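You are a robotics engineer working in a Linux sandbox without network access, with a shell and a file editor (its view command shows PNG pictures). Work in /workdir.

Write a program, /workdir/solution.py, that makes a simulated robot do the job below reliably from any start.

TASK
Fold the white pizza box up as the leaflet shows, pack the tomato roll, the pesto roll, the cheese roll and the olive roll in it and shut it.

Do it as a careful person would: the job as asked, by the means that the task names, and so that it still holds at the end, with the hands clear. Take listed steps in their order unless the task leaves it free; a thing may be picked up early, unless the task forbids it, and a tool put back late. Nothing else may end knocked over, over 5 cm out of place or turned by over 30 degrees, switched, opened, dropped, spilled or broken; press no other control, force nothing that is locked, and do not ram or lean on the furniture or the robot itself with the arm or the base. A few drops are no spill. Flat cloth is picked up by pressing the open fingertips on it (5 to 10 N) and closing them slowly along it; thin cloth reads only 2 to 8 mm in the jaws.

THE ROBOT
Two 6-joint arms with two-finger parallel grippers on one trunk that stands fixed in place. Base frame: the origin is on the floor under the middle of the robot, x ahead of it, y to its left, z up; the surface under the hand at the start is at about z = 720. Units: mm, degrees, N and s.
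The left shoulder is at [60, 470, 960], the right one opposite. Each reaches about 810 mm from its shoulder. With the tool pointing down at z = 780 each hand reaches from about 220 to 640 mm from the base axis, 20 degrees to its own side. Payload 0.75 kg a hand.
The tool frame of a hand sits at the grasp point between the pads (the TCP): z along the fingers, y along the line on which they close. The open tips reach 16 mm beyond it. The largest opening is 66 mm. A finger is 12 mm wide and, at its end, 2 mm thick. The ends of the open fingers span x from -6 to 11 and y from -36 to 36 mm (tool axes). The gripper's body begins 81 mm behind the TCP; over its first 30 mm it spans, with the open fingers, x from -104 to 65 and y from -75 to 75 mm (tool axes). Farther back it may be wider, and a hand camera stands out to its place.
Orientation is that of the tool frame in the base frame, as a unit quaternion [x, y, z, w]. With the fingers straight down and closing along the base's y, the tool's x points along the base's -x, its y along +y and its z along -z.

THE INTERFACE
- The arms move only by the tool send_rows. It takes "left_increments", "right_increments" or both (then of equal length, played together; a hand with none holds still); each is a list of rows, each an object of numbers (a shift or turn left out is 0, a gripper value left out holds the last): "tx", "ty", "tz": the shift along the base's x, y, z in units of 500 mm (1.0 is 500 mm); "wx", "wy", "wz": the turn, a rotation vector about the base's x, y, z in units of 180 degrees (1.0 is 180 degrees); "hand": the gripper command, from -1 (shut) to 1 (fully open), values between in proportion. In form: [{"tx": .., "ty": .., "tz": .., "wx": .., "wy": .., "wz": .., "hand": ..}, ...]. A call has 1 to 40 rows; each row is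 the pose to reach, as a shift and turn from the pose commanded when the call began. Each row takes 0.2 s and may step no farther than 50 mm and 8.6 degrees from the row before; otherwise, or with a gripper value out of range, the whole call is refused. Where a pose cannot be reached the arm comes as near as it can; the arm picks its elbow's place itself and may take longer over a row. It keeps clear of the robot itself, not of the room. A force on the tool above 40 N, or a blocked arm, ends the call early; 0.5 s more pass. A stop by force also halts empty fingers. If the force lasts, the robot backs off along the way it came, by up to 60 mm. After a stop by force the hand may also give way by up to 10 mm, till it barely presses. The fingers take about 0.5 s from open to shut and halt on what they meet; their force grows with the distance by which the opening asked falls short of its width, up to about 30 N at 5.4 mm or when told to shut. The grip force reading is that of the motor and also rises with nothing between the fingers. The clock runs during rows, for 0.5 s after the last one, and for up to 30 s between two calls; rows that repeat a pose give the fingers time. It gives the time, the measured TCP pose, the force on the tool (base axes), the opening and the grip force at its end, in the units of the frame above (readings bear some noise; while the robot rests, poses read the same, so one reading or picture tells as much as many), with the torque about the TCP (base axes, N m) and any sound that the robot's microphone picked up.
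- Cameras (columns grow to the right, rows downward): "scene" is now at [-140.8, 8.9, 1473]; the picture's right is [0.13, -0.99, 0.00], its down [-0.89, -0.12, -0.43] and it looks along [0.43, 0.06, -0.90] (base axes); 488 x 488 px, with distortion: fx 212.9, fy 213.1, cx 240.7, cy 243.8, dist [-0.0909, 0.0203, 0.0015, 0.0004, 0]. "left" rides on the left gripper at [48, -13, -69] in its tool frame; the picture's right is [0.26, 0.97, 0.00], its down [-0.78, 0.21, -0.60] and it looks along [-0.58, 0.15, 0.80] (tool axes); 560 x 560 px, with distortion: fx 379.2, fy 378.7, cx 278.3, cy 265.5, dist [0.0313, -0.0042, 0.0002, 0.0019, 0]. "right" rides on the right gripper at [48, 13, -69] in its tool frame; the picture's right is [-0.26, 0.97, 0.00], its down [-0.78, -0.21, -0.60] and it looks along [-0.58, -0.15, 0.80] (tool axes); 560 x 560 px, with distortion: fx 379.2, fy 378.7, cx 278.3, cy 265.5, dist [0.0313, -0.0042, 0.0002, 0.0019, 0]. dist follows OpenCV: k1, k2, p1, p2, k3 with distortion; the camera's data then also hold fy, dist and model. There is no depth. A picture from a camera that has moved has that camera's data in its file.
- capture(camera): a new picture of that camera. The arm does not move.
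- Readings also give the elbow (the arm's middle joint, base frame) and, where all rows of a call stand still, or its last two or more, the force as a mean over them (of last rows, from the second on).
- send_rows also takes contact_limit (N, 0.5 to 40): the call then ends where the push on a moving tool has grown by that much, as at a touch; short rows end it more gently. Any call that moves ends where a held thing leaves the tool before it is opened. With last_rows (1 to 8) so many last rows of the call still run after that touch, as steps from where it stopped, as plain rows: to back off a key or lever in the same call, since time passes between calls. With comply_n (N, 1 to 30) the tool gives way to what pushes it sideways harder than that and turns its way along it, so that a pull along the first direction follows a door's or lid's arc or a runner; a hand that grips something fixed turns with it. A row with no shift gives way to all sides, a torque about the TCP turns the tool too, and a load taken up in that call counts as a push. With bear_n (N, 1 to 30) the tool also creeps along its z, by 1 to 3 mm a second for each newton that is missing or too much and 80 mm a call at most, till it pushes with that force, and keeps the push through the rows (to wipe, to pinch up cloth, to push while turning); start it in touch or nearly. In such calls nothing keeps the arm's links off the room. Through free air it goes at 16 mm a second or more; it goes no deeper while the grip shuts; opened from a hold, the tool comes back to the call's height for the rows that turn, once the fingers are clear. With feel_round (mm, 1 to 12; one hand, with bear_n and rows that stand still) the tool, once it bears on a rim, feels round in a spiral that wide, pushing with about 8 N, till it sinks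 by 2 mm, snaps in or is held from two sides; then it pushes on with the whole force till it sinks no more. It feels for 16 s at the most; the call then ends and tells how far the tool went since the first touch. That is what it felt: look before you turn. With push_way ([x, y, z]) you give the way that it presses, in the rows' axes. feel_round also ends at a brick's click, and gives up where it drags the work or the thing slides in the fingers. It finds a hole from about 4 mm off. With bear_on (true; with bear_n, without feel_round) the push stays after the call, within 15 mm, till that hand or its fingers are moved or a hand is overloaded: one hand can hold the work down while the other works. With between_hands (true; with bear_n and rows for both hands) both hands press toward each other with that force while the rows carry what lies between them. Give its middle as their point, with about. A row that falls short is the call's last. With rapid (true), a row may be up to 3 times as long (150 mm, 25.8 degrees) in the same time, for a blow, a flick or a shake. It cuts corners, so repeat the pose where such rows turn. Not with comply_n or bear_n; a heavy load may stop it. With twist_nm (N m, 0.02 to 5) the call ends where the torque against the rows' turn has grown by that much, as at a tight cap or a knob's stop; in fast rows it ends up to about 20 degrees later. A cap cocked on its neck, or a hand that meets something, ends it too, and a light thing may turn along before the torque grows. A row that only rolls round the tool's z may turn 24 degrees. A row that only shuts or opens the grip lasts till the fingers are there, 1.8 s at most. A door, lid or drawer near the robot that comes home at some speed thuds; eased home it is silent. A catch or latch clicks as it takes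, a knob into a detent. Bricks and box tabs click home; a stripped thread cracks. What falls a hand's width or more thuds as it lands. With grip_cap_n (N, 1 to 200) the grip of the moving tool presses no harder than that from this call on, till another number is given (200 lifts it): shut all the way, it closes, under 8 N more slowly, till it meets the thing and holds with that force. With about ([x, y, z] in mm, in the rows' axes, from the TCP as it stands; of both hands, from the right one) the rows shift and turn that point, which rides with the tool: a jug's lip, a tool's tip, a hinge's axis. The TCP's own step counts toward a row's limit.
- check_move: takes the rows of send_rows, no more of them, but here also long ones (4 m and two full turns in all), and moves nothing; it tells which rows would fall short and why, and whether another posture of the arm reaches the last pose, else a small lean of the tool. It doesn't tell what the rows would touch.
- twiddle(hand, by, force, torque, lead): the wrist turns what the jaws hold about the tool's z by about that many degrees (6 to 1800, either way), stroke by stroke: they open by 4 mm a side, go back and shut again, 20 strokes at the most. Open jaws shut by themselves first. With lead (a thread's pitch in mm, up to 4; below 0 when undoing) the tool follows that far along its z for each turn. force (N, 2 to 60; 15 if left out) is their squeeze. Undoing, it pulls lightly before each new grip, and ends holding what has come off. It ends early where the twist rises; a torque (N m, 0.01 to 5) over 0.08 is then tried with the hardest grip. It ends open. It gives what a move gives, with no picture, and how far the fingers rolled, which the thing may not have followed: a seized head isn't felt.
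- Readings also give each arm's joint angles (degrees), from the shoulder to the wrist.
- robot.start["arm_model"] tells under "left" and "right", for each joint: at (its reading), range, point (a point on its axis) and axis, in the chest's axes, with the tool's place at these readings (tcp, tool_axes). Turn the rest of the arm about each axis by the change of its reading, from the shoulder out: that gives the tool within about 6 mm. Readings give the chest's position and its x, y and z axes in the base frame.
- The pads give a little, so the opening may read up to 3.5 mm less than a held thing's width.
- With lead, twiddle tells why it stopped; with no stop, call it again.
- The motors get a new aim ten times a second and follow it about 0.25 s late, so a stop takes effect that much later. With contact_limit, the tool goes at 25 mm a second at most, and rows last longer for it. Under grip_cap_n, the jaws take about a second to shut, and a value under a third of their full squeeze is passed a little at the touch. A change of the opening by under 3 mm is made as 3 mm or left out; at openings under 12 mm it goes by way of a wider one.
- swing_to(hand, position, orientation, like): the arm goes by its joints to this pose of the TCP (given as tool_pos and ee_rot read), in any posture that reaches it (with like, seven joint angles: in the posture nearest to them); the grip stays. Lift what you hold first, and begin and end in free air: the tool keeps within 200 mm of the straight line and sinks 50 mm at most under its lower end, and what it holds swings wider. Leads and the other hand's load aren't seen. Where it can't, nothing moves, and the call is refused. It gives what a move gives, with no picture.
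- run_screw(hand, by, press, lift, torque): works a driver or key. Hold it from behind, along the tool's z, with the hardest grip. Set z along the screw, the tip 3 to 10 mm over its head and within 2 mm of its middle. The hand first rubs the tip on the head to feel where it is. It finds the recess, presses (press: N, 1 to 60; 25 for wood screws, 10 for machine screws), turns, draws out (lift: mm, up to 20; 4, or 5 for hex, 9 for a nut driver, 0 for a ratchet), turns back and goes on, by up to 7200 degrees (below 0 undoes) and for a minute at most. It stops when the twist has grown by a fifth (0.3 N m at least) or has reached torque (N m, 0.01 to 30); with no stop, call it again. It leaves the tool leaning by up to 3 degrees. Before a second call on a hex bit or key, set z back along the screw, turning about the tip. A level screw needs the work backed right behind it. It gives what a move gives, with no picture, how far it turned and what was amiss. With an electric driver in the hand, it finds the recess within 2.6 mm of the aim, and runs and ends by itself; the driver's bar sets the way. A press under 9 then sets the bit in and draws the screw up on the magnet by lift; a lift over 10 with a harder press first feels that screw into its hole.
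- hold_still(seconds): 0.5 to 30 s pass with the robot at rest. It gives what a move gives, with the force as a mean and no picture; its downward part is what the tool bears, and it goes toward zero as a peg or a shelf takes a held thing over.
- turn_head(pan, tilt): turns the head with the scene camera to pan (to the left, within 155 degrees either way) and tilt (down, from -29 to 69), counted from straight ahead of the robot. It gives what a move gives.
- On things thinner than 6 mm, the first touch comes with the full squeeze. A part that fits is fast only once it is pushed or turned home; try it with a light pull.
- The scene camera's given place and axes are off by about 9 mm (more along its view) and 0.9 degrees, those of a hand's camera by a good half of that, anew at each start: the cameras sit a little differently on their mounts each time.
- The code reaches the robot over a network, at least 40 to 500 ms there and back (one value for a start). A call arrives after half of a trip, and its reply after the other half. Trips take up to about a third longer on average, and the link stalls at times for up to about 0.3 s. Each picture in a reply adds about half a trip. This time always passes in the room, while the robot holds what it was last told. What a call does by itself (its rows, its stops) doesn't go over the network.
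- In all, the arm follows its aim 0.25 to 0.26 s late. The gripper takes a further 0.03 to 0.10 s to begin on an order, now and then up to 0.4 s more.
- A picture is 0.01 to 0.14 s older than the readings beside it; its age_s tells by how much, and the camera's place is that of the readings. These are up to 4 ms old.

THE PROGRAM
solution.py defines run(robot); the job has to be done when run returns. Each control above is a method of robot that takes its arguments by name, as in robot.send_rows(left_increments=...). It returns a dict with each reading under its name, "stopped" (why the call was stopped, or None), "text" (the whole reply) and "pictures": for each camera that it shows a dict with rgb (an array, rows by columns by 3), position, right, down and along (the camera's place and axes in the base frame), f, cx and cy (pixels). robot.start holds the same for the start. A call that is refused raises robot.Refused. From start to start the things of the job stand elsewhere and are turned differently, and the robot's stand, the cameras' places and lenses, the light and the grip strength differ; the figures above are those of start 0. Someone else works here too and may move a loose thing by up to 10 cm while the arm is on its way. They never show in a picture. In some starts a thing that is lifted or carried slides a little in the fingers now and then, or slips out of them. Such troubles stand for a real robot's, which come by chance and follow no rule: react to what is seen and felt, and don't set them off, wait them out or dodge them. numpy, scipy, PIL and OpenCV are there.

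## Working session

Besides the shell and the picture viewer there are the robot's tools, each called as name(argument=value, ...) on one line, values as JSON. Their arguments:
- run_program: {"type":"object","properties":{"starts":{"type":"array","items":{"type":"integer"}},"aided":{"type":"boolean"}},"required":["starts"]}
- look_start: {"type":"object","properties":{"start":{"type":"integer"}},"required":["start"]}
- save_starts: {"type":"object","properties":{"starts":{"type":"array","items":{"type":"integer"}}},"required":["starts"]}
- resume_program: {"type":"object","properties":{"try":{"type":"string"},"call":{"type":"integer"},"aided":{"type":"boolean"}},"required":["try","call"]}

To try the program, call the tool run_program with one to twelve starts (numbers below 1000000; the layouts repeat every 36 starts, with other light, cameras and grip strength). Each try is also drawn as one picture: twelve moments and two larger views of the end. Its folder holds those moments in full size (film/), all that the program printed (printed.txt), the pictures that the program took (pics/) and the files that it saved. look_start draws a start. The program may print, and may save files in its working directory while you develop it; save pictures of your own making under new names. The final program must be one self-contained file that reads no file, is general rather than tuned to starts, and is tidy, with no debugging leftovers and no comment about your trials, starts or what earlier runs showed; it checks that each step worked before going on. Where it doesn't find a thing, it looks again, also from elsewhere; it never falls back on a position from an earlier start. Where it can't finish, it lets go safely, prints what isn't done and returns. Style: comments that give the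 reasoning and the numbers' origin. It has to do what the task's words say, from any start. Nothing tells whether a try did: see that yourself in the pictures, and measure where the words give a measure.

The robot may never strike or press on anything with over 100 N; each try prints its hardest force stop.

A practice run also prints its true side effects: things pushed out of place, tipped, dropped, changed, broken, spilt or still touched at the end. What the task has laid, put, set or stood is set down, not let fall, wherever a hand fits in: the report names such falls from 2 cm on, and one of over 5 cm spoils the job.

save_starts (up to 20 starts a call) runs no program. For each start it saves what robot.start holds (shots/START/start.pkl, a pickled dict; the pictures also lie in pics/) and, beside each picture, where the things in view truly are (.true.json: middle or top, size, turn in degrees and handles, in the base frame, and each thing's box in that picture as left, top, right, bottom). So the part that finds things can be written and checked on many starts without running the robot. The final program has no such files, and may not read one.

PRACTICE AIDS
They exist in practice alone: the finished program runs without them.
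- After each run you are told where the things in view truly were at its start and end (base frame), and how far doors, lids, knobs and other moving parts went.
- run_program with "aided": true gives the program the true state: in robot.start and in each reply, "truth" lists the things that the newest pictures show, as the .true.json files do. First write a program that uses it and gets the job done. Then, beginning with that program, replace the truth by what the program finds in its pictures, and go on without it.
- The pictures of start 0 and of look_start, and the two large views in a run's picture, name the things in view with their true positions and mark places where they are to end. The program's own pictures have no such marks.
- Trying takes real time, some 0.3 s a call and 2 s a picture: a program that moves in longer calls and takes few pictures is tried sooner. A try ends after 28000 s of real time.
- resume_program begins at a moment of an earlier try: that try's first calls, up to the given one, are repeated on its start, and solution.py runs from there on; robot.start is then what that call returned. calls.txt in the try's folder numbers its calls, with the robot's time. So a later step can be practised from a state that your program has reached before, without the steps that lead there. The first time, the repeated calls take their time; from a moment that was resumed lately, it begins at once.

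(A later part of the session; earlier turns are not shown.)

```bash
cd /workdir; cat dev/kin.py dev/mot.py
```

```text
import numpy as np
from scipy.spatial.transform import Rotation as Rot
DOWN=np.array([[-1,0,0],[0,1,0],[0,0,-1.]])
def rx(a): a=np.radians(a);c,s=np.cos(a),np.sin(a);return np.array([[1,0,0],[0,c,-s],[0,s,c]])
def ry(a): a=np.radians(a);c,s=np.cos(a),np.sin(a);return np.array([[c,0,s],[0,1,0],[-s,0,c]])
def rz(a): a=np.radians(a);c,s=np.cos(a),np.sin(a);return np.array([[c,-s,0],[s,c,0],[0,0,1]])
UP,OFF,FORE,HAND=305.94,11.31,300.,200.
SH={'left':np.array([60,470,960.]),'right':np.array([60,-470,960.])}
SG={'left':-1,'right':1}
def q6(r,h):
    q=r[h+'_joint angles']; return np.array([q[0],q[1],q[3],q[4],q[5],q[6]])
def frames(h,q):
    s=SG[h]
    R1=rz(s*q[0]); R2=R1@ry(q[1]); e=SH[h]+R1@ry(q[1]+OFF)@[0,0,UP]
    R3=R2@ry(q[2]); w=e+R3@[0,0,FORE]
    R4=R3@rz(s*q[3]); R5=R4@ry(q[4]); R6=R5@rz(s*q[5])
    p=w+R6@[0,0,HAND]
    axes=np.array([[0,0,s],R1[:,1],R1[:,1],s*R3[:,2],R4[:,1],s*R5[:,2]])
    pts=np.array([SH[h],SH[h],e,w,w,w])
    return p,R6,axes,pts
def fk(h,q): return frames(h,q)[:2]
def ik(h,p,R,near=None):
    s=SG[h]; w=np.asarray(p)-R[:,2]*HAND-SH[h]
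    a=np.degrees(np.arctan2(w[1],w[0])); r=np.hypot(w[0],w[1]); d=np.hypot(r,w[2])
    c=(d*d-UP*UP-FORE*FORE)/(2*UP*FORE)
    if abs(c)>1: return None
    b=np.arccos(c); t=np.degrees(np.arctan2(r,w[2])-np.arctan2(FORE*np.sin(b),UP+FORE*c))
    q2=t-OFF; q3=np.degrees(b)+OFF
    M=(rz(a)@ry(q2+q3)).T@R
    sols=[]
    for f in (1,-1):
        q5=f*np.degrees(np.arccos(np.clip(M[2,2],-1,1)))
        q4=np.degrees(np.arctan2(f*M[1,2],f*M[0,2])); q7=np.degrees(np.arctan2(f*M[2,1],-f*M[2,0]))
        sols.append(np.array([s*a,q2,q3,s*q4,q5,s*q7]))
    if near is None: return sols[0]
    for x in sols:
        x[[3,5]]=near[[3,5]]+(x[[3,5]]-near[[3,5]]+180)%360-180
    return min(sols,key=lambda x:np.abs(x-near).sum())
def grav(h,q):
    p,R,ax,pts=frames(h,q);e,w=pts[2],pts[3]
    ms=[(.95,SH[h]+.68*(e-SH[h]),2),(.4,e+.35*(w-e),3),(.35,e+.8*(w-e),4),(.1,w+R[:,2]*45,5),(.65,w+R[:,2]*115-R[:,0]*8,6)]
    return np.array([sum(np.dot(np.cross((c-pts[j])/1000,[0,0,-9.81*m]),ax[j]) for m,c,k in ms if k>j) for j in range(6)])
def jac(h,q):
    p,R,ax,pts=frames(h,q)
    return np.vstack([np.cross(ax,(p-pts)/1000).T,ax.T])
BALLS=np.array([(0,55,-96,25),(0,-55,-96,25),(0,20,-96,30),(0,-20,-96,30),(-80,0,-100,28),(-45,0,-115,28),(45,0,-80,25),(4,30,0,10),(4,-30,0,10),(4,38,-35,20),(4,-38,-35,20),(4,42,-65,25),(4,-42,-65,25),(0,0,-140,40),(0,0,-200,38)],float)
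def balls(h,q):
    p,R,_,pts=frames(h,q); fore=pts[3]+np.outer([.2,.4,.6,.8,1],pts[2]-pts[3])
    return np.vstack([p+BALLS[:,:3]@R.T,fore]),np.r_[BALLS[:,3],[35]*5]
def clearance(ql,qr):
    (a,ra),(b,rb)=balls('left',ql),balls('right',qr)
    return (np.linalg.norm(a[:,None]-b,axis=2)-ra[:,None]-rb).min()
SAG=np.array([0,.187,.131,.93,.69,0]); FR0=np.array([.2,.56,.42,.12,.2,.15]); FR1=np.array([0,.08,.026,0,0,0])
GIVE=np.array([.3,.22,.25,1.5,1.5,1.5])
STIFF=np.array([.25,.187,.131,.93,.69,1.])
TIP=np.array([4.3,0,16.])
def unit(v): v=np.asarray(v,float); return v/np.linalg.norm(v)
def turn(w): return Rot.from_rotvec(np.asarray(w,float),degrees=True).as_matrix()
def rotvec(R): return Rot.from_matrix(R).as_rotvec(degrees=True)
class Arm:
    def __init__(s,h,r):
        s.h=h; s.off=np.zeros(6); s.read(r); s.lead=np.zeros(6); s.trim=np.zeros(6)
        s.cmd=fk(h,s.q-SAG*grav(h,s.q)); s.aim=s.q.copy(); s.open=66.; s.goal=s.pose(); s.push=np.zeros(3); s.fresh()
    def fresh(s): s.drag=np.ones(6); s.doubt=np.diag(np.r_[[6]*3,[.8]*3,[.25]*6]**2)
    def read(s,r):
        h=s.h; q=q6(r,h); p=np.array(r[h+'_tool_pos']); P,R=fk(h,q)
        J=jac(h,q)[:3,:3]*1000*np.pi/180
        q[:3]+=np.linalg.solve(J.T@J+np.eye(3),J.T@(p-P))
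        s.q=q; s.gap=r[h+'_opening']; s.force=np.array(r.get(h+'_mean force',r[h+'_contact_force']))
    def pose(s): return fk(s.h,s.q+s.off)
    def command(s,p,R,push):
        q=ik(s.h,p,R,s.aim+s.off)
        if q is None: raise RuntimeError(f'out of reach {s.h} {p}')
        q=q-s.off; G=grav(s.h,q)
        s.lead=np.clip(s.lead+(q-s.aim)/.06,-1,1); s.aim=q
        if push[2]<0: s.lead[1]=1
        J=jac(s.h,q); rub=s.lead*s.drag*(FR0+FR1*abs(G)); press=GIVE*(J[:3].T@push); feel=np.linalg.pinv(J.T,rcond=.02)[:3]/STIFF
        share=next((k for k in np.arange(1,.4,-.05) if np.linalg.norm(feel@(rub+k*press))<32),.4)
        return fk(s.h,q-SAG*G+rub+share*press)
    def learn(s,before):
        G=grav(s.h,s.q); J=jac(s.h,s.q); J[:3]*=np.radians(1000); J[3:]=s.cmd[1].T@J[3:]; rub=s.lead*(FR0+FR1*abs(G)); qc=ik(s.h,*s.cmd,s.q)
        if qc is None or abs(s.q[4])<12: return
        use=(abs(s.lead)>.99)&((s.q-before)*s.lead>.7); H=np.c_[np.linalg.inv(J),-np.diag(rub)][use]; miss=(s.q-qc-SAG*G+rub*s.drag)[use]
        S=H@s.doubt@H.T+np.diag(np.array([.2,.2,.2,.5,.35,.5])[use]**2)
        if not use.any() or miss@np.linalg.solve(S,miss)>40: return
        K=s.doubt@H.T@np.linalg.inv(S); x=K@miss; s.doubt=s.doubt-K@H@s.doubt+np.diag(np.r_[[.15]*3,[.02]*3,[.005]*6]**2)
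        s.cmd=(s.cmd[0]+x[:3],s.cmd[1]@turn(x[3:6])); s.drag=s.drag+x[6:]
    def halt(s):
        s.cmd=fk(s.h,s.q-SAG*grav(s.h,s.q)); s.aim=s.q.copy(); s.goal=s.pose(); s.lead*=0
        s.doubt[:6]=0; s.doubt[:,:6]=0; s.doubt[:6,:6]=np.diag(np.r_[[6]*3,[.8]*3]**2)
def line(a,b,mm,deg):
    w=rotvec(b[1]@a[1].T); d=b[0]-a[0]; n=int(np.ceil(max(np.linalg.norm(d)/mm,np.linalg.norm(w)/deg,1e-6)))
    return [(a[0]+d*i/n,turn(w*i/n)@a[1]) for i in range(1,n+1)]
class Rig:
    def __init__(s,robot):
        s.robot=robot; s.arms={h:Arm(h,robot.start) for h in SH}; s.pair()
    def pair(s): l,r=s.arms['left'],s.arms['right']; l.other=r; r.other=l
    def play(s,paths,free=False,**kw):
        """paths: {arm: [(p,R,opening,push)]}"""
        n=max(map(len,paths.values())); C={}; before={a:a.q.copy() for a in paths}
        for a,path in paths.items():
            path=path+path[-1:]*(n-len(path)); C[a]=[a.command(p,R,f)+(o,) for p,R,o,f in path]
            a.goal=path[-1][:2]; a.open=path[-1][2]; a.push=path[-1][3]
        rows={a:[] for a in C}; prev={a:a.cmd for a in C}
        for i in range(n):
            k=int(max(max(np.linalg.norm(C[a][i][0]-prev[a][0])/48,np.linalg.norm(rotvec(C[a][i][1]@prev[a][1].T))/8.3) for a in C))+1
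            for a in C:
                p,R,o=C[a][i]; w=rotvec(R@prev[a][1].T)
                rows[a]+=[(prev[a][0]+(p-prev[a][0])*j/k,turn(w*j/k)@prev[a][1],o) for j in range(1,k+1)]; prev[a]=(p,R)
        n=len(next(iter(rows.values()))); i=0
        while i<n:
            m=min(40,n-i)
            while any(np.linalg.norm(rotvec(r[1]@a.cmd[1].T))>170 for a in C for r in rows[a][i:i+m]): m-=1
            args={a.h+'_increments':[dict(zip(('tx','ty','tz','wx','wy','wz','hand'),map(float,[*((p-a.cmd[0])/500),*(rotvec(R@a.cmd[1].T)/180),np.clip(o/33-1,-1,1)]))) for p,R,o in rows[a][i:i+m]] for a in C}
            r=s.robot.send_rows(**args,**kw); i+=m
            for a in C: a.cmd=rows[a][i-1][:2]
            for a in s.arms.values(): a.read(r)
            if r['stopped'] or 'approached as far' in r['text']:
                print('STOPPED',r['stopped'] or [l for l in r['text'].split('\n') if 'approached' in l])
                for a in C: a.halt()
                return r
        if free:
            for a in C: a.learn(before[a])
        return r
    def path(s,a,poses,opening=None,push=(0,0,0),mm=30,deg=7):
        o=a.open if opening is None else opening; out=[]; last=a.goal
        for P in poses: out+=[(p,R,o,np.array(push,float)) for p,R in line(last,P,mm,deg)]; last=P
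        return out
    def go(s,a,*poses,opening=None,push=(0,0,0),mm=30,deg=7,rest=0,**kw):
        path=s.path(a,poses,opening,push,mm,deg); return s.play({a:path+path[-1:]*rest},**kw)
    def route(s,a,pose,opening=None):
        q0=a.aim+a.off; q1=ik(a.h,*pose)
        if q1 is None: raise RuntimeError(f'out of reach {a.h} {pose[0]}')
        T=[fk(a.h,q0+(q1-q0)*t) for t in np.linspace(0,1,21)]
        cost=np.r_[0,np.cumsum([max(np.linalg.norm(b[0]-c[0])/38,np.linalg.norm(rotvec(b[1]@c[1].T))/7.5,1e-6) for b,c in zip(T[:-1],T[1:])])]
        t=np.interp(np.linspace(0,cost[-1],int(cost[-1])+2)[1:],cost,np.linspace(0,1,21))
        return [fk(a.h,q0+(q1-q0)*k)+(a.open if opening is None else opening,np.zeros(3)) for k in t]
    def travel(s,a,pose,opening=None,rest=0):
        path=s.route(a,pose,opening); return s.play({a:path+path[-1:]*rest},free=True)
def at(point,R,local=TIP): return np.asarray(point,float)-R@local,R
```

```bash
cd /workdir; cat dev/fold.py dev/harness.py
```

```text
CAP,BIAS=8,3
def frame(pose,uv,out): return place(pose,[*uv,0]),rz(pose[2]+out)
def best_side(a,poses_of):
    def cost(s):
        q=ik(a.h,*poses_of(s)[0]); worst=0
        if q is None: return 999
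        for P in poses_of(s):
            q=ik(a.h,*P,q)
            if q is None: return 999
            worst=max(worst,abs(q[5]))
        return worst
    return min((1,-1),key=cost)
def drag(rig,a,pose,new,uv=(0,0)):
    R=min((rz(pose[2]+k)@DOWN for k in (0,90,180,270)),key=lambda R:abs(ik(a.h,*at(place(pose,[*uv,3]),R))[5]))
    p=place(pose,[*uv,3]); rig.travel(a,at(p+[0,0,80],R),opening=66); rig.go(a,at(p+[0,0,10],R),mm=15,free=True); rig.go(a,at(p,R),mm=3,push=(0,0,-4))
    R=rz(new[2]-pose[2])@R; p=place(new,[*uv,3])
    rig.go(a,at(p,R),mm=10,deg=3,push=(0,0,-4)); a.goal=a.pose(); rig.go(a,(a.goal[0]+[0,0,80],a.goal[1]),mm=12)
def stroke(rig,a,O,E,W,phi,goal,note=print,spots=(0,),top=42):
    """One stroke of one hand on a flap: O on its crease, E's x points outward, W its width, phi its angle now."""
    edge=W*np.cos(np.radians(phi))+1.5*np.sin(np.radians(phi)); flat=phi<6
    D=2.5 if flat else min(61-edge,(W*np.sin(np.radians(goal-90-top))+1.5)/np.cos(np.radians(top))); g=W+D if flat else min(66,D+max(edge,0)+10)
    def pose(t,e,z,g,tip=-1,o=None):
        s,v=o or pick; return at(O+E@[e,v,z],E@ry(-t)@rz(-90*s)@DOWN,TIP+[0,tip*s*g/2,0])
    pick=choose(a,[(s,v) for s in (1,-1) for v in spots],lambda o:[pose(-8,-D,75,g,o=o)]+[pose(t,-D,CARD,g,o=o) for t in range(-8,top+1,10)],lambda o:spots.index(o[1]))
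    def anchor():
        p,R=a.pose(); return ((p+R@(TIP+[0,-pick[0]*a.gap/2,0])-O)@E)[0]
    press=E@[-BIAS,0,-13]; t0=-np.degrees(CARD/g) if flat else 0
    if flat:
        rig.travel(a,pose(-8,W+8,75,g,1),opening=g); rig.go(a,pose(-8,W+8,9,g,1),mm=15,free=True,grip_cap_n=200)
        rig.go(a,pose(-8,W+8,0,g,1),pose(-8,W-4,0,g,1),mm=3,push=(0,0,-4)); rig.go(a,pose(t0,W-4,0,g,1),deg=2,push=(0,0,-6))
    else:
        rig.travel(a,pose(0,-D,75,g),opening=g); rig.go(a,pose(0,-D,12,g),mm=15,free=True,grip_cap_n=200); rig.go(a,pose(0,-D,CARD,g),mm=3,push=(0,0,-6))
    e=anchor(); rig.go(a,pose(t0,e,CARD,g),push=press); note(f'set e{e:.0f}')
    rig.go(a,a.goal,opening=0,grip_cap_n=CAP,push=press,rest=3 if flat else 6); note(f'close e{anchor():.0f}'); t=t0
    for t1 in (12,27,top):
        e=anchor(); g=a.gap
        rig.go(a,*[pose(k,e,CARD,g) for k in np.linspace(t,t1,7)[1:]],push=press); t=t1; note(f't{t:.0f} e{anchor():.0f}')
    for i in range(4):
        if abs(g-a.gap)<2: break
        g=a.gap; rig.go(a,pose(t,anchor(),CARD,g),push=press,rest=2); note(f'more e{anchor():.0f}')
    e=anchor(); g=a.gap; wide=min(66,max(g+12,D+W*.8+8))
    rows=[pose(t*(1-k),e,CARD,w)+(w,press*.3) for k in np.linspace(0,1,9)[1:] for w in [g+(wide-g)*min(1,2*k)]]
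    rig.play({a:rows+[pose(0,e,z,wide)+(wide,np.zeros(3)) for z in (10,22,40,60,75)]},grip_cap_n=200); note('done')
def strain(a,poses):
    """How awkward the poses are for the arm; infinite where it cannot take them."""
    q=None; worst=0
    for P in poses:
        q=ik(a.h,*P,q)
        if q is None or q[2]<32 or q[1]>66 or not -100<q[4]<121 or max(abs(q[3]),abs(q[5]))>168: return np.inf
        room=clearance(*((q,a.other.q) if a.h=='left' else (a.other.q,q)))
        if room<0: return np.inf
        worst=max(worst,max(0,25-room)*2+max(0,50-q[2])+max(0,30-abs(q[4]))+max(0,abs(q[5])-90)/5+max(0,abs(q[3])-90)/5)
    return worst
def choose(a,options,poses_of,cost=lambda o:0):
    best=min(options,key=lambda o:strain(a,poses_of(o))+cost(o))
    if strain(a,poses_of(best))==np.inf: raise RuntimeError('out of reach')
    return best
def heading(a,p): return np.degrees(np.arctan2(*(np.asarray(p)-SH[a.h])[1::-1]))
def hold(rig,a,p,lean=30,force=8,opening=50):
    pose=lambda l:rz(heading(a,p))@ry(-l)@DOWN
    R=pose(choose(a,range(0,41,5),lambda l:[at(p,pose(l)),at(p+[0,0,90],pose(l))],lambda l:abs(l-lean)/2))
    rig.travel(a,at(p+[0,0,90],R),opening=opening); rig.go(a,at(p+[0,0,10],R),mm=20,free=True); rig.go(a,at(p,R),mm=3,push=(0,0,-force))
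def rise(rig,a,dz=90,opening=None):
    p,R=a.pose(); a.goal=(p,a.goal[1]); rig.go(a,(p+[0,0,dz],a.goal[1]),mm=15,opening=opening,free=True)
def fold_ear(rig,a,box,su,sv,goal,note=print,r=38,z=16):
    S=rz(box[2])@ry(su*3); O=place(box,[su*99,sv*90.7,1.5])
    def pose(t,o):
        E=S@rz(su*sv*t); return at(O+E@[0,sv*r,z],E@rx(sv*o[1])@rz(90*o[0])@DOWN)
    s=choose(a,[(s,l) for s in (1,-1) for l in (-20,-10,0,10,20)],lambda s:[pose(t,s) for t in np.linspace(0,goal,12)],lambda o:abs(o[1])/2); print(s,end=' ')
    p,R=pose(0,s); rig.travel(a,(p+[0,0,70],R),opening=36); rig.go(a,(p,R),mm=15,free=True); rig.go(a,(p,R),opening=0,rest=2,grip_cap_n=200); note('grip')
    arc=lambda t0,t1:[pose(t,s) for t in np.linspace(t0,t1,int(abs(t1-t0)/6)+2)[1:]]
    rig.go(a,*arc(0,90)); note('90'); rig.go(a,*arc(90,goal),rest=1); note('top'); rig.robot.capture(camera=a.h)
    rig.go(a,*arc(goal,88)); rig.go(a,a.goal,opening=20,rest=1); rise(rig,a,70); note('done')
def shift(rig,a,box,new,su):
    """Slide the box by a raised side."""
    def pose(b,o): s,v,lean=o; return at(place(b,[su*101,v,28]),rz(b[2])@ry(su*4)@rx(lean)@rz(90*s)@DOWN)
    o=choose(a,[(s,v,l) for s in (1,-1) for v in (-60,0,60) for l in (-30,-15,0,15,30)],lambda o:[pose(box+(new-box)*k,o) for k in (0,.5,1)],lambda o:abs(o[2])+abs(o[1])/20)
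    p,R=pose(box,o); rig.travel(a,(p+[0,0,70],R),opening=44); rig.go(a,(p,R),mm=15,free=True); rig.go(a,(p,R),opening=0,rest=2,grip_cap_n=200)
    rig.go(a,pose(new,o),mm=15,deg=4,rest=1); rig.go(a,a.goal,opening=30,rest=1); rise(rig,a,70)
def park(rig,a): rig.travel(a,(SH[a.h]+rz(SG[a.h]*10)@[330,0,-30],rz(SG[a.h]*10)@DOWN))
def chain(al,wt,iw,d):
    D=lambda t:np.array([-np.cos(np.radians(t)),np.sin(np.radians(t))])
    return np.array([-94,1.5])+51.1*D(al)+6.9*D(al+wt)+d*D(al+wt+iw)+1.5*D(al+wt+iw-90)
def fold_front(rig,a,box,bent,note=print):
    edge=chain(0,bent,0,49.5); under=min(edge[1]-2,14)
    W=[(edge-[12,under],35,0),(edge-[-2,under],35,0)]
    W+=[(chain(al,bent+3,0,47)-[0,under],35,0) for al in (8,16,25,35,45)]
    W+=[(chain(al,wt,0,d),lean,g) for al,wt,d,lean,g in ((58,20,38,38,20),(72,20,36,42,36),(85,22,33,45,48),(90,45,30,45,50))]
    for wt,iw,d,z in ((68,0,29,38),(88,0,28,33),(92,20,27,31),(92,40,26,30),(92,58,25,29),(91,75,24,28),(90,90,24,28.6)):
        A=chain(90,wt,iw,d); d=A-[-95.5,z]; W.append((A,np.degrees(np.arctan2(d[1],d[0])),np.hypot(*d)))
    def poses(o):
        s,u,side=o; return [at(place(box,[u,*A]),rz(box[2])@rx(lean)@ry(side)@rz(90-90*s)@DOWN,TIP+[0,s*g/2,0]) for A,lean,g in W]
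    o=choose(a,[(s,u,l) for s in (1,-1) for u in (0,-20) for l in (0,-10,-20)],poses,lambda o:abs(o[2])+abs(o[1])/5); P=poses(o); print(o)
    rig.travel(a,(P[0][0]+[0,0,70],P[0][1]),opening=0); rig.go(a,(P[0][0]+[0,0,6],P[0][1]),mm=15,free=True); rig.go(a,P[0],mm=3)
    for i in range(1,len(W)):
        sub=line(P[i-1],P[i],6,4); f=rz(box[2])@[0,2,0]
        rig.play({a:[q+(W[i-1][2]+(W[i][2]-W[i-1][2])*(j+1)/len(sub),f) for j,q in enumerate(sub)]},grip_cap_n=200); note(f'w{i}')
    rig.go(a,a.goal,opening=0,push=f,rest=3); note('shut')
    rig.go(a,a.goal,opening=40,rest=2); note('open'); rise(rig,a,70)
import pickle,os,sys
np.set_printoptions(precision=1,suppress=True,linewidth=200)
SHORT={'left side':'LS','right side':'RS','left front ear':'LFE','right front ear':'RFE','left back ear':'LBE','right back ear':'RBE','front wall':'FW','wall top':'WT','inner wall':'IW','back wall':'BW','lid':'LID','left lid wing':'LW','right lid wing':'RW','lid flap':'LF'}
class Spy:
    def __init__(s,robot,n=0):
        s.r=robot; s.start=robot.start; s.Refused=robot.Refused; s.n=n; s.log=[]; s.T={}; s.note(robot.start)
    def note(s,r):
        s.last=r
        if 'truth' in r:
            t=r['truth']; t=t['things'] if isinstance(t,dict) else t
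            s.now={x['name'].replace('white pizza box','').strip():x for x in t}; s.T.update(s.now)
    def __getattr__(s,k):
        f=getattr(s.r,k)
        def g(**kw):
            r=f(**kw); s.n+=1; s.note(r); s.log.append((s.n,k,kw if k!='send_rows' else None,r))
            snd=[l for l in r['text'].split('\n') if any(w in l.lower() for w in ('sound','click','thud','heard'))]
            if snd: print('  ',s.n,snd)
            return r
        return g
    def box(s):
        t=s.T['']; c=np.array(t['centre']); yaw=t['yaw']
        return np.array([c[0],c[1],720.]),rz(yaw)
    def state(s):
        n=getattr(s,'now',{}); b=n.get('')
        return (f"box {b['centre']} y{b['yaw']:.0f} t{b['tilt']} " if b else '')+' '.join(f"{SHORT.get(k,k)}{t['now']:.0f}" for k,t in n.items() if 'now' in t and abs(t['now'])>.5)
def show(rig,a,tag=''):
    p,R=a.pose(); print(rig.robot.n,tag,'err',p-a.goal[0],'F',a.force,'gap',a.gap,'|',rig.robot.state())
def checkpoint(obj,rig):
    r=rig.robot; pickle.dump(({h:{k:v for k,v in a.__dict__.items() if k!='other'} for h,a in rig.arms.items()},obj),open(f"ck_{r.n}.pkl","wb")); print("checkpoint",r.n)
def dump(spy): pickle.dump(spy.log,open('log.pkl','wb'))
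def restore(robot,run,n):
    import glob
    spy=Spy(robot,n); A,obj=pickle.load(open(glob.glob(f'/workdir/runs/{run}*')[0]+f'/ck_{n}.pkl','rb'))
    rig=Rig.__new__(Rig); rig.robot=spy; rig.arms={}
    for h in A: rig.arms[h]=Arm.__new__(Arm); rig.arms[h].__dict__=A[h]
    [a.fresh() for a in rig.arms.values() if not hasattr(a,'doubt')]; rig.pair(); return spy,rig,obj
PARTS={'':(0,0),'lid':(0,234),'back wall':(0,119.5),'front wall':(0,-119.5),'inner wall':(0,-176.7)}
def tbox(spy,shift=(-5.4,.5)):
    n=spy.now; b=n.get('') or spy.T['']; yaw=b['yaw']
    far=[k for k in ('lid','inner wall') if k in n and abs(n[k]['centre'][2]-721.5)<2]
    if far:
        d=(np.array(n[far[0]]['centre'])-b['centre'])*np.sign(PARTS[far[0]][1]); yaw=np.degrees(np.arctan2(-d[0],d[1]))
    return np.array([b['centre'][0]+shift[0],b['centre'][1]+shift[1],yaw])
def noter(spy,a,part):
    def note(tag):
        t=spy.T.get(part); print(f"{spy.n}{tag}[g{a.gap:.0f} {t['now'] if t else -1:.0f}°]",end='\n' if tag in ('back','done') else ' ')
    return note
def flap(rig,a,part,uv,out,W,rest,goal,spots=(0,),n=6):
    spy=rig.robot
    for i in range(n):
        if part not in spy.now: spy.capture(camera=a.h)
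        phi=spy.T[part]['now']; b=tbox(spy)
        if phi>rest: break
        print(b,end=' '); stroke(rig,a,*frame(b,uv,out),W,phi,goal,noter(spy,a,part),spots)
def teller(spy,a,*keys):
    def note(tag): print(spy.n,tag,'g',a.gap,'e',a.pose()[0]-a.goal[0],spy.state()[4:].replace('.0','') if not keys else ' '.join(w for w in spy.state().split()[4:] if w.rstrip('-0123456789') in keys))
    return note
if os.getcwd()=='/tmp/dry':
    _shift,_tbox,FAKE=shift,tbox,[]
    def shift(rig,a,box,new,*k): _shift(rig,a,box,new,*k); FAKE.append(new)
    def tbox(spy): return FAKE[-1] if FAKE else _tbox(spy)
```

```bash
cd /workdir; cat dev/vis.py; cat dev/e14.py dev/e15.py; cat dev/dry.py; cat dev/mont.py dev/tr.py; grep -n "def stroke" -A32 runs/019*/solution.py
```

```text
import cv2
from scipy.optimize import least_squares
from scipy.ndimage import map_coordinates
TABLE=720.; CARD=3.
HALF=[(0,-201.5),(37.5,-201.5),(37.5,-204.8),(72.5,-204.8),(72.5,-201.5),(95.5,-201.5),(95.5,-145),(100,-145),(100,-94),(102.2,-91),(102.2,-150.7),(140,-150.7),(148.2,-129),(148.2,-91),(150.2,-91),(150.2,91),(148.2,91),(148.2,129),(139.5,149),(102,149),(102,91),(99,94),(99,145),(94.3,145),(94.3,149.5),(105,152.5),(120,166.5),(137,194),(137,298),(94.3,315),(94.3,323),(88,323),(79,364.5),(0,364.5)]
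SLOT=[(37,-85.4),(73,-85.4),(73,-89.9),(37,-89.9),(37,-85.4)]
def project(pic,P,cam):
    X=(np.asarray(P,float)-cam[0])@cam[1]
    z=np.where(X[...,2]>5,X[...,2],np.nan); x,y=X[...,0]/z,X[...,1]/z
    k1,k2,p1,p2,_=pic['dist']; r=x*x+y*y; r=np.where(r<2.6,r,np.nan); d=1+k1*r+k2*r*r
    return np.stack([pic['f']*(x*d+2*p1*x*y+p2*(r+2*x*x))+pic['cx'],pic['fy']*(y*d+p1*(r+2*y*y)+2*p2*x*y)+pic['cy']],-1)
def given_camera(pic):
    u,_,v=np.linalg.svd(np.array([pic['right'],pic['down'],pic['along']]).T)
    return np.array(pic['position'],float),u@v
def hand_camera(pic,h,q,off,mount):
    c,M=given_camera(pic); p0,R0=fk(h,q); p1,R1=fk(h,q+off)
    return p1+R1@(R0.T@(c-p0)+mount[:3]),R1@turn(mount[3:])@R0.T@M
def place(pose,P): return np.asarray(P,float)@rz(pose[2]).T+[pose[0],pose[1],TABLE]
def outline_points(step=5):
    P=[];N=[]
    for poly in (HALF,SLOT):
        for a,b in zip(np.array(poly[:-1],float),np.array(poly[1:],float)):
            L=np.linalg.norm(b-a)
            if L<8: continue
            for t in np.linspace(3/L,1-3/L,max(2,int(L/step))):
                for s in (1,-1): P.append([s*(a+(b-a)*t)[0],(a+(b-a)*t)[1],CARD]); N.append([s*(b[1]-a[1])/L,(a[0]-b[0])/L,0])
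    return np.array(P),np.array(N)
def robot_mask(pic):
    rgb=cv2.GaussianBlur(pic['rgb'],(0,0),1); top=np.percentile(rgb[...,2],90)
    dark=(rgb.max(2)<.42*top).astype(np.uint8)
    return cv2.dilate(cv2.morphologyEx(dark,cv2.MORPH_OPEN,np.ones((13,13))),np.ones((11,11)))
def top_view(pic,cam,img,x0,y0,nx,ny,step,z):
    x,y=np.meshgrid(x0+step*np.arange(nx),y0+step*np.arange(ny),indexing='ij')
    m=np.nan_to_num(project(pic,np.stack([x,y,0*x+z],-1),cam),nan=-9).astype(np.float32)
    ok=(m>=0).all(2)&(m<img.shape[0]-1).all(2)
    return cv2.remap(img,m[...,0],m[...,1],cv2.INTER_LINEAR),ok
def match_blank(pic,cam,near,span,yaws,step=4.):
    """Best (x,y,yaw) of the flat outline by edge strength in a top view."""
    half=400; n=int(2*(half+span)/step)+1; x0,y0=near[0]-half-span,near[1]-half-span
    rgb=pic['rgb'].astype(np.float32); white=np.clip(rgb[...,2]/np.percentile(rgb[...,2],97),0,1)
    img,ok=top_view(pic,cam,np.dstack([white,robot_mask(pic).astype(np.float32)]),x0,y0,n,n,step,TABLE+CARD)
    ok=cv2.erode((ok&(img[...,1]<.5)).astype(np.uint8),np.ones((3,3)))
    g=[cv2.GaussianBlur(np.clip(np.gradient(img[...,0],axis=k),-.12,.12)*ok,(0,0),1.3) for k in (0,1)]
    P,N=outline_points(step); m=int(2*half/step)+1; best=(-1,None)
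    for yaw in yaws:
        i=np.round((P@rz(yaw).T+half)[:,:2]/step).astype(int); Nw=N@rz(yaw).T; score=0
        for k in (0,1):
            t=np.zeros((m,m),np.float32); np.add.at(t,(i[:,0],i[:,1]),-Nw[:,k]); score=score+cv2.matchTemplate(g[k].astype(np.float32),t,cv2.TM_CCORR)
        a,b=np.unravel_index(score.argmax(),score.shape)
        if score[a,b]>best[0]: best=(score[a,b],np.array([x0+half+a*step,y0+half+b*step,yaw]))
    return best[1],best[0]
def seek_edges(pic,cam,P,N,reach):
    if 'blue' not in pic: pic['blue']=cv2.GaussianBlur(pic['rgb'][...,2].astype(np.float32),(0,0),.8); pic['mask']=robot_mask(pic)
    a=project(pic,P,cam); n=project(pic,P+N*.5,cam)-a; t=project(pic,P+np.cross(N,[0,0,.5]),cam)-a
    t/=np.linalg.norm(t,axis=1)[:,None]; n-=t*(n*t).sum(1)[:,None]; n/=np.linalg.norm(n,axis=1)[:,None]
    idx=np.where(np.isfinite(a+n).all(1)&(a>3).all(1)&(a<pic['blue'].shape[0]-4).all(1))[0]; s=np.arange(-reach-1,reach+1.1,.5)
    S=a[idx,None]+n[idx,None]*s[:,None]; S=[S[...,1],S[...,0]]
    v=map_coordinates(pic['blue'],S,order=1,mode='nearest'); hid=map_coordinates(pic['mask'],S,order=0,cval=1)
    g=(v[:,:-2]-v[:,2:])*(hid[:,1:-1]==0); k=(g*np.exp(-.5*(s[1:-1]/reach)**2))[:,1:-1].argmax(1)+1; r=np.arange(len(k))
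    off=s[1:-1][k]+.5*np.clip(.5*(g[r,k-1]-g[r,k+1])/np.minimum(g[r,k-1]-2*g[r,k]+g[r,k+1],-1e-3),-1,1)
    good=g[r,k]>12; idx=idx[good]
    return idx,a[idx]+n[idx]*off[good,None],n[idx]
def fit_view(pic,cam,pose):
    """The camera pose at which the flat outline fits; returns the matched edge points."""
    P,N=outline_points(); Pw,Nw=place(pose,P),N@rz(pose[2]).T
    for reach in (24,14,8,5,3):
        idx,T,n=seek_edges(pic,cam,Pw,Nw,reach)
        if len(idx)<40: return None
        moved=lambda x:(cam[0]+x[:3],turn(x[3:]/5)@cam[1])
        o=least_squares(lambda x:np.r_[np.nan_to_num(((project(pic,Pw[idx],moved(x))-T)*n).sum(1)),x*.005*reach],np.zeros(6),loss='cauchy',f_scale=max(reach/6,.5),max_nfev=15)
        cam=moved(o.x)
    good=abs(o.fun[:-6])<1.5
    return (P[idx][good],T[good],n[good]) if good.sum()>60 else None
PRIOR=np.array([1,1,1,3,3,3,3,3,3,.5,.5,.5])
def solve_arms(views,errors,pose):
    hands=sorted({v[0] for v in views})
    def res(x):
        out=[x[3:]/np.tile(PRIOR,len(hands)),(x[:3]-pose)/[50,50,10]]
        for h,q,pic,(P,T,n) in views:
            e=x[3+12*hands.index(h):][:12]
            out.append(.5*np.nan_to_num(((project(pic,place(x[:3],P),hand_camera(pic,h,q,e[:6],e[6:]))-T)*n).sum(1)))
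        return np.concatenate(out)
    x=np.concatenate([pose]+[errors[h] for h in hands])
    x=least_squares(res,x,max_nfev=12).x
    return {**errors,**{h:x[3+12*i:][:12] for i,h in enumerate(hands)}},x[:3],2*np.median(abs(res(x)))
CAM_AT={'left':np.array([48,-13,-69.]),'right':np.array([48,13,-69.])}
CAM_ALONG={'left':np.array([-.58,.15,.8]),'right':np.array([-.58,-.15,.8])}
def view_pose(h,target,R,dist): return np.asarray(target)-R@(CAM_AT[h]+unit(CAM_ALONG[h])*dist),R
def calibrate(rig,pose):
    errors={h:np.zeros(12) for h in SH}; views=[]
    for h,a in rig.arms.items():
        head=np.degrees(np.arctan2(pose[1]-SH[h][1],pose[0]-SH[h][0]))
        for k,(dyaw,pitch,roll,v,dist) in enumerate([(0,15,0,0,330),(55,10,10,-60,270),(90,25,0,60,260),(0,-12,0,0,330),(-20,35,0,-100,230),(-55,10,-10,-60,270),(-90,25,0,-60,260)]):
            R=rz(head+dyaw)@ry(pitch)@rx(roll)@DOWN; p,R=view_pose(h,place(pose,[0,v,0]),R,dist)
            q=None
            for _ in range(60):
                q=ik(h,p,R)
                if q is not None and q[2]>35: break
                p=p-10*unit(np.r_[p[:2]-SH[h][:2],0])
            rig.travel(a,(p,R),opening=66,rest=1)
            pic=rig.robot.capture(camera=h)['pictures'][h]; e=errors[h]
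            cam=hand_camera(pic,h,a.q,e[:6],e[6:])
            seen,score=match_blank(pic,cam,pose,60,pose[2]+np.arange(-10,11,2))
            m=fit_view(pic,cam,seen)
            if m is not None:
                views.append((h,a.q.copy(),pic,m)); errors,pose,fit=solve_arms(views,errors,pose)
                print(h,k,len(m[0]),round(fit,2),seen,pose,errors[h].round(2).tolist())
        a.off=errors[h][:6]; a.mount=errors[h][6:]; a.goal=fk(h,a.aim+a.off)
        rig.travel(a,(SH[h]+rz(SG[h]*10)@[330,0,-30],rz(SG[h]*10)@DOWN))
    for h,a in rig.arms.items(): a.off=errors[h][:6]; a.mount=errors[h][6:]; a.goal=fk(h,a.aim+a.off)
    return pose
def run(robot):
    spy,rig,b=restore(robot,'019',177); L=rig.arms['left']; R=rig.arms['right']; quiet=lambda t:0
    try:
        for p in ([330,-250,950.],[450,-100,900],[350,-300,850],[420,-150,950]): rig.travel(R,(np.array(p),rz(p[2]-900)@DOWN))
        shift(rig,L,tbox(spy),np.array([412,258,0.]),-1); print(spy.state())
        for su,u in ((-1,70),(1,-55)):
            hold(rig,R,place(tbox(spy),[u,-182,3]),lean=35,opening=30,force=10); teller(spy,R,'y')('hold')
            for sv in (-1,1):
                fold_ear(rig,L,tbox(spy),su,sv,153,quiet); print(spy.state())
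            rise(rig,R,60)
        park(rig,R); checkpoint(b,rig)
        for i in range(4):
            phi=spy.T['inner wall']['now']+spy.T['wall top']['now']
            if phi>8: break
            stroke(rig,L,*frame(tbox(spy),(0,-145.1),-90),56.4,phi,150,noter(spy,L,'wall top')); print(spy.state())
        shift(rig,L,tbox(spy),np.array([415,80,0.]),-1)
        hold(rig,L,place(tbox(spy),[0,35,3]),force=10); checkpoint(b,rig)
        fold_front(rig,R,tbox(spy),phi,teller(spy,R,'FW','WT','IW','LS','LFE')); rise(rig,L,80); spy.capture(camera='left'); print(spy.state(),L.drag,R.drag); checkpoint(b,rig)
    finally: dump(spy)
def run(robot):
    spy,rig,b=restore(robot,'018',38); L=rig.arms['left']; R=rig.arms['right']
    try:
        park(rig,R)
        for p in ([330,350,950.],[450,200,900],[350,300,850]): rig.travel(L,(np.array(p),rz(p[2]-900)@DOWN))
        flap(rig,L,'left side',(-99,0),180,51.2,86,154,(0,-50,50),5)
        flap(rig,L,'right side',(99,0),0,51.2,86,154,(0,-50,50),5); checkpoint(b,rig)
    finally: dump(spy)
import sys,pickle,os,runpy,json,glob
sys.path.insert(0,'/workdir/dev')
from kin import *
LO=np.array([-175,-104,2,-175,-105,-175]);HI=np.array([175,70,178,175,126,175])
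SAG=np.array([0,.187,.131,.93,.69,0])
class Mock:
    class Refused(Exception): pass
    def __init__(s,start):
        s.start=start; s.r=dict(start); s.q={h:q6(start,h) for h in SH}; s.cmd={h:fk(h,s.q[h]-SAG*grav(h,s.q[h])) for h in SH}; s.t=0; s.n=0
    def reply(s):
        s.n+=1; return dict(s.r,pictures={},stopped=None,text='',clock=s.t)
    def send_rows(s,**kw):
        for h in SH:
            rows=kw.get(h+'_increments')
            if not rows: continue
            assert len(rows)<=40; p0,R0=s.cmd[h]; warn=set()
            for r in rows:
                p=p0+500*np.array([r['tx'],r['ty'],r['tz']]); R=Rot.from_rotvec(180*np.array([r['wx'],r['wy'],r['wz']]),degrees=True).as_matrix()@R0
                assert np.linalg.norm(p-s.cmd[h][0])<=50 and Rot.from_matrix(R@s.cmd[h][1].T).magnitude()<np.radians(8.6)
                q=ik(h,p,R,s.q[h]); s.cmd[h]=(p,R)
                if q is None: warn.add('reach'); continue
                for j in np.where((q<LO+2)|(q>HI-2))[0]: warn.add(f'limit{j}')
                if abs(q-s.q[h]).max()>25: warn.add('jump')
                if q[2]<25: warn.add('straight')
                s.q[h]=q
            if warn: print('   DRY WARN call',s.n+1,h,warn,s.q[h].round())
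            q=s.q[h]+SAG*grav(h,s.q[h]); p,R=fk(h,q); n=len(rows)
            s.r.update({h+'_tool_pos':list(p),h+'_ee_rot':list(Rot.from_matrix(R).as_quat()),h+'_joint angles':list(np.insert(q,2,0)),h+'_opening':33*(rows[-1]['hand']+1)})
        s.t+=.2*n+.7; return s.reply()
    def capture(s,camera): return dict(s.reply(),pictures={camera:s.start['pictures'].get(camera) or next(iter(s.start['pictures'].values()))})
    def __getattr__(s,k): return lambda **kw:s.reply()
if __name__=='__main__':
    if len(sys.argv)>2:
        L=pickle.load(open(glob.glob(f'/workdir/runs/{sys.argv[1]}*')[0]+'/log.pkl','rb')); st={}
        for n,k,kw,r in L:
            if n<=int(sys.argv[2]): st.update(r)
        st['pictures']=pickle.load(open('/workdir/shots/0/start.pkl','rb'))['pictures']
    else:
        st=pickle.load(open(f'/workdir/shots/{sys.argv[1]}/start.pkl','rb'))
        st['truth']=[t for f in glob.glob(f'/workdir/shots/{sys.argv[1]}/pics/*.true.json') for t in json.load(open(f))['things']]
    os.makedirs('/tmp/dry',exist_ok=True); os.chdir('/tmp/dry'); m=Mock(st)
    runpy.run_path('/workdir/solution.py')['run'](m); print('DRY OK',m.n,'calls',round(m.t),'s')
import sys,glob,cv2,numpy as np,os
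d=sorted(glob.glob('/workdir/runs/*'))[-1] if sys.argv[1]=='-' else glob.glob(f'/workdir/runs/{sys.argv[1]}*')[0]
import pickle
size=int(sys.argv[2]); sel=sys.argv[3:] 
L=pickle.load(open(d+'/log.pkl','rb'));ims=[]
for n,k,kw,r in L:
    for c,p in r.get('pictures',{}).items():
        if sel and not any((s==c) or (s.isdigit() and int(s)==n) or ('-' in s and int(s.split('-')[0])<=n<=int(s.split('-')[1])) for s in sel): continue
        im=p['rgb'][:,:,::-1].copy()
        if c!='scene' and p['down'][2]>0: im=cv2.rotate(im,cv2.ROTATE_180)
        im=cv2.resize(im,(size,size),interpolation=cv2.INTER_AREA);cv2.putText(im,f'{n}{c[0]}',(3,20),0,.7,(0,255,0),2);ims.append(im)
w=max(1,min(len(ims),1700//size))
while len(ims)%w: ims.append(ims[0]*0)
cv2.imwrite('/workdir/v/a.png',np.vstack([np.hstack(ims[i:i+w]) for i in range(0,len(ims),w)]))
import sys
exec(open('/workdir/dev/lib.py').read())
run,h=sys.argv[1:3]; lo,hi=int(sys.argv[3]),int(sys.argv[4]); d=rdir(run)
A,_=pickle.load(open(sorted(glob.glob(d+'/ck_*'))[0],'rb')); off=A[h]['off']
class S: pass
spy=Spy.__new__(Spy); spy.T={}
for n,k,kw,r in pickle.load(open(d+'/log.pkl','rb')):
    spy.note(r)
    if k!='send_rows' or not lo<=n<=hi: continue
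    a=Arm(h,r); a.off=off; p,R=a.pose(); b=tbox(spy)
    T=[(p+R@(TIP+[0,s*a.gap/2,0])-[b[0],b[1],TABLE])@rz(b[2]) for s in (-1,1)]
    print(n,T[0],T[1],'g',a.gap,'S',r[h+'_grasp_force'],'F',a.force,'q',a.q[:3].round(),b,' '.join(spy.state().split()[6:]))
254:def stroke(rig,a,O,E,W,phi,goal,note=print):
255-    """One stroke of one hand on a flap: O on its crease, E's x points outward, W its width, phi its angle now."""
256-    def pose(t,e,z=0,g=66,s=None):
257-        s=s or side; return at(O+E@[e,0,CARD+z],E@ry(-t)@rz(-90*s)@DOWN,TIP+[0,-s*g/2,0])
258-    side=best_side(a,lambda s:[pose(t,0,s=s) for t in range(0,43,6)])
259-    def anchor():
260-        p,R=a.pose(); return ((p+R@(TIP+[0,-side*a.gap/2,0])-O)@E)[0]
261-    def row(t,e,g,push,z=0): return pose(t,e,z,g)+(g,np.array(push,float))
262-    edge=W*np.cos(np.radians(phi))+1.5*np.sin(np.radians(phi)); over=phi>55
263-    g=66 if over else min(66,edge+15); e=edge+5-g; t0=-1 if over else -2.8*66/g; press=E@[-2,0,-13]
264-    rig.travel(a,pose(t0,e,75,g),opening=g); rig.go(a,pose(t0,e,10,g),mm=15)
265-    rig.go(a,pose(t0,e,0,g),mm=3,push=(0,0,-5)); rig.go(a,a.goal,push=press)
266-    if over:
267-        e=anchor(); D=-e; path=[row(0,e,k,press) for k in np.linspace(g,D+1.5,6)]
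268-        path+=[row(t,e,D*np.cos(np.radians(t))+1.5,press) for t in np.arange(4,41,4)]; t=40
269-        b=np.radians(180-goal); end=D*np.sin(b)/np.sin(b+np.radians(t))
270-        path+=[row(t,e,k,press) for k in np.linspace(path[-1][2],end,5)[1:]]
271-        rig.play({a:path+path[-1:]*3},grip_cap_n=200); note(f'over D{D:.0f} g{end:.1f}')
272-    else:
273-        rig.go(a,a.goal,opening=0,grip_cap_n=17,push=press,rest=9); note('close'); t=t0; top=17 if phi<3 else 28 if phi<10 else 40
274-        while t<top:
275-            e=anchor(); t1=min(top,t+11); g=a.gap
276-            rig.go(a,*[pose(k,e,0,g+1) for k in np.linspace(t,t1,4)[1:]],deg=2,push=press); t=t1; note(f't{t:.0f}')
277-            if a.gap<g-12 and phi<20: break
278-        if phi>=20 and a.gap<25: rig.go(a,pose(t,anchor(),0,a.gap/2),push=press,rest=4); note('faces')
279-    e=anchor(); g=a.gap; wide=66 if over else min(66,max(g+12,W*.6+15)); n=max(3,int(t/5))
280-    rig.play({a:[row(t*(1-k),e,g+(wide-g)*min(1,2*k),press*.2) for k in np.linspace(0,1,n+1)[1:]]+[row(0,e,wide,(0,0,0),z) for z in (8,20,40,60,75)]}); note('done')
281-import pickle,os,sys
282-np.set_printoptions(precision=1,suppress=True,linewidth=200)
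283-SHORT={'left side':'LS','right side':'RS','left front ear':'LFE','right front ear':'RFE','left back ear':'LBE','right back ear':'RBE','front wall':'FW','wall top':'WT','inner wall':'IW','back wall':'BW','lid':'LID','left lid wing':'LW','right lid wing':'RW','lid flap':'LF'}
284-class Spy:
285-    def __init__(s,robot,n=0):
286-        s.r=robot; s.start=robot.start; s.Refused=robot.Refused; s.n=n; s.log=[]; s.T={}; s.note(robot.start)
```

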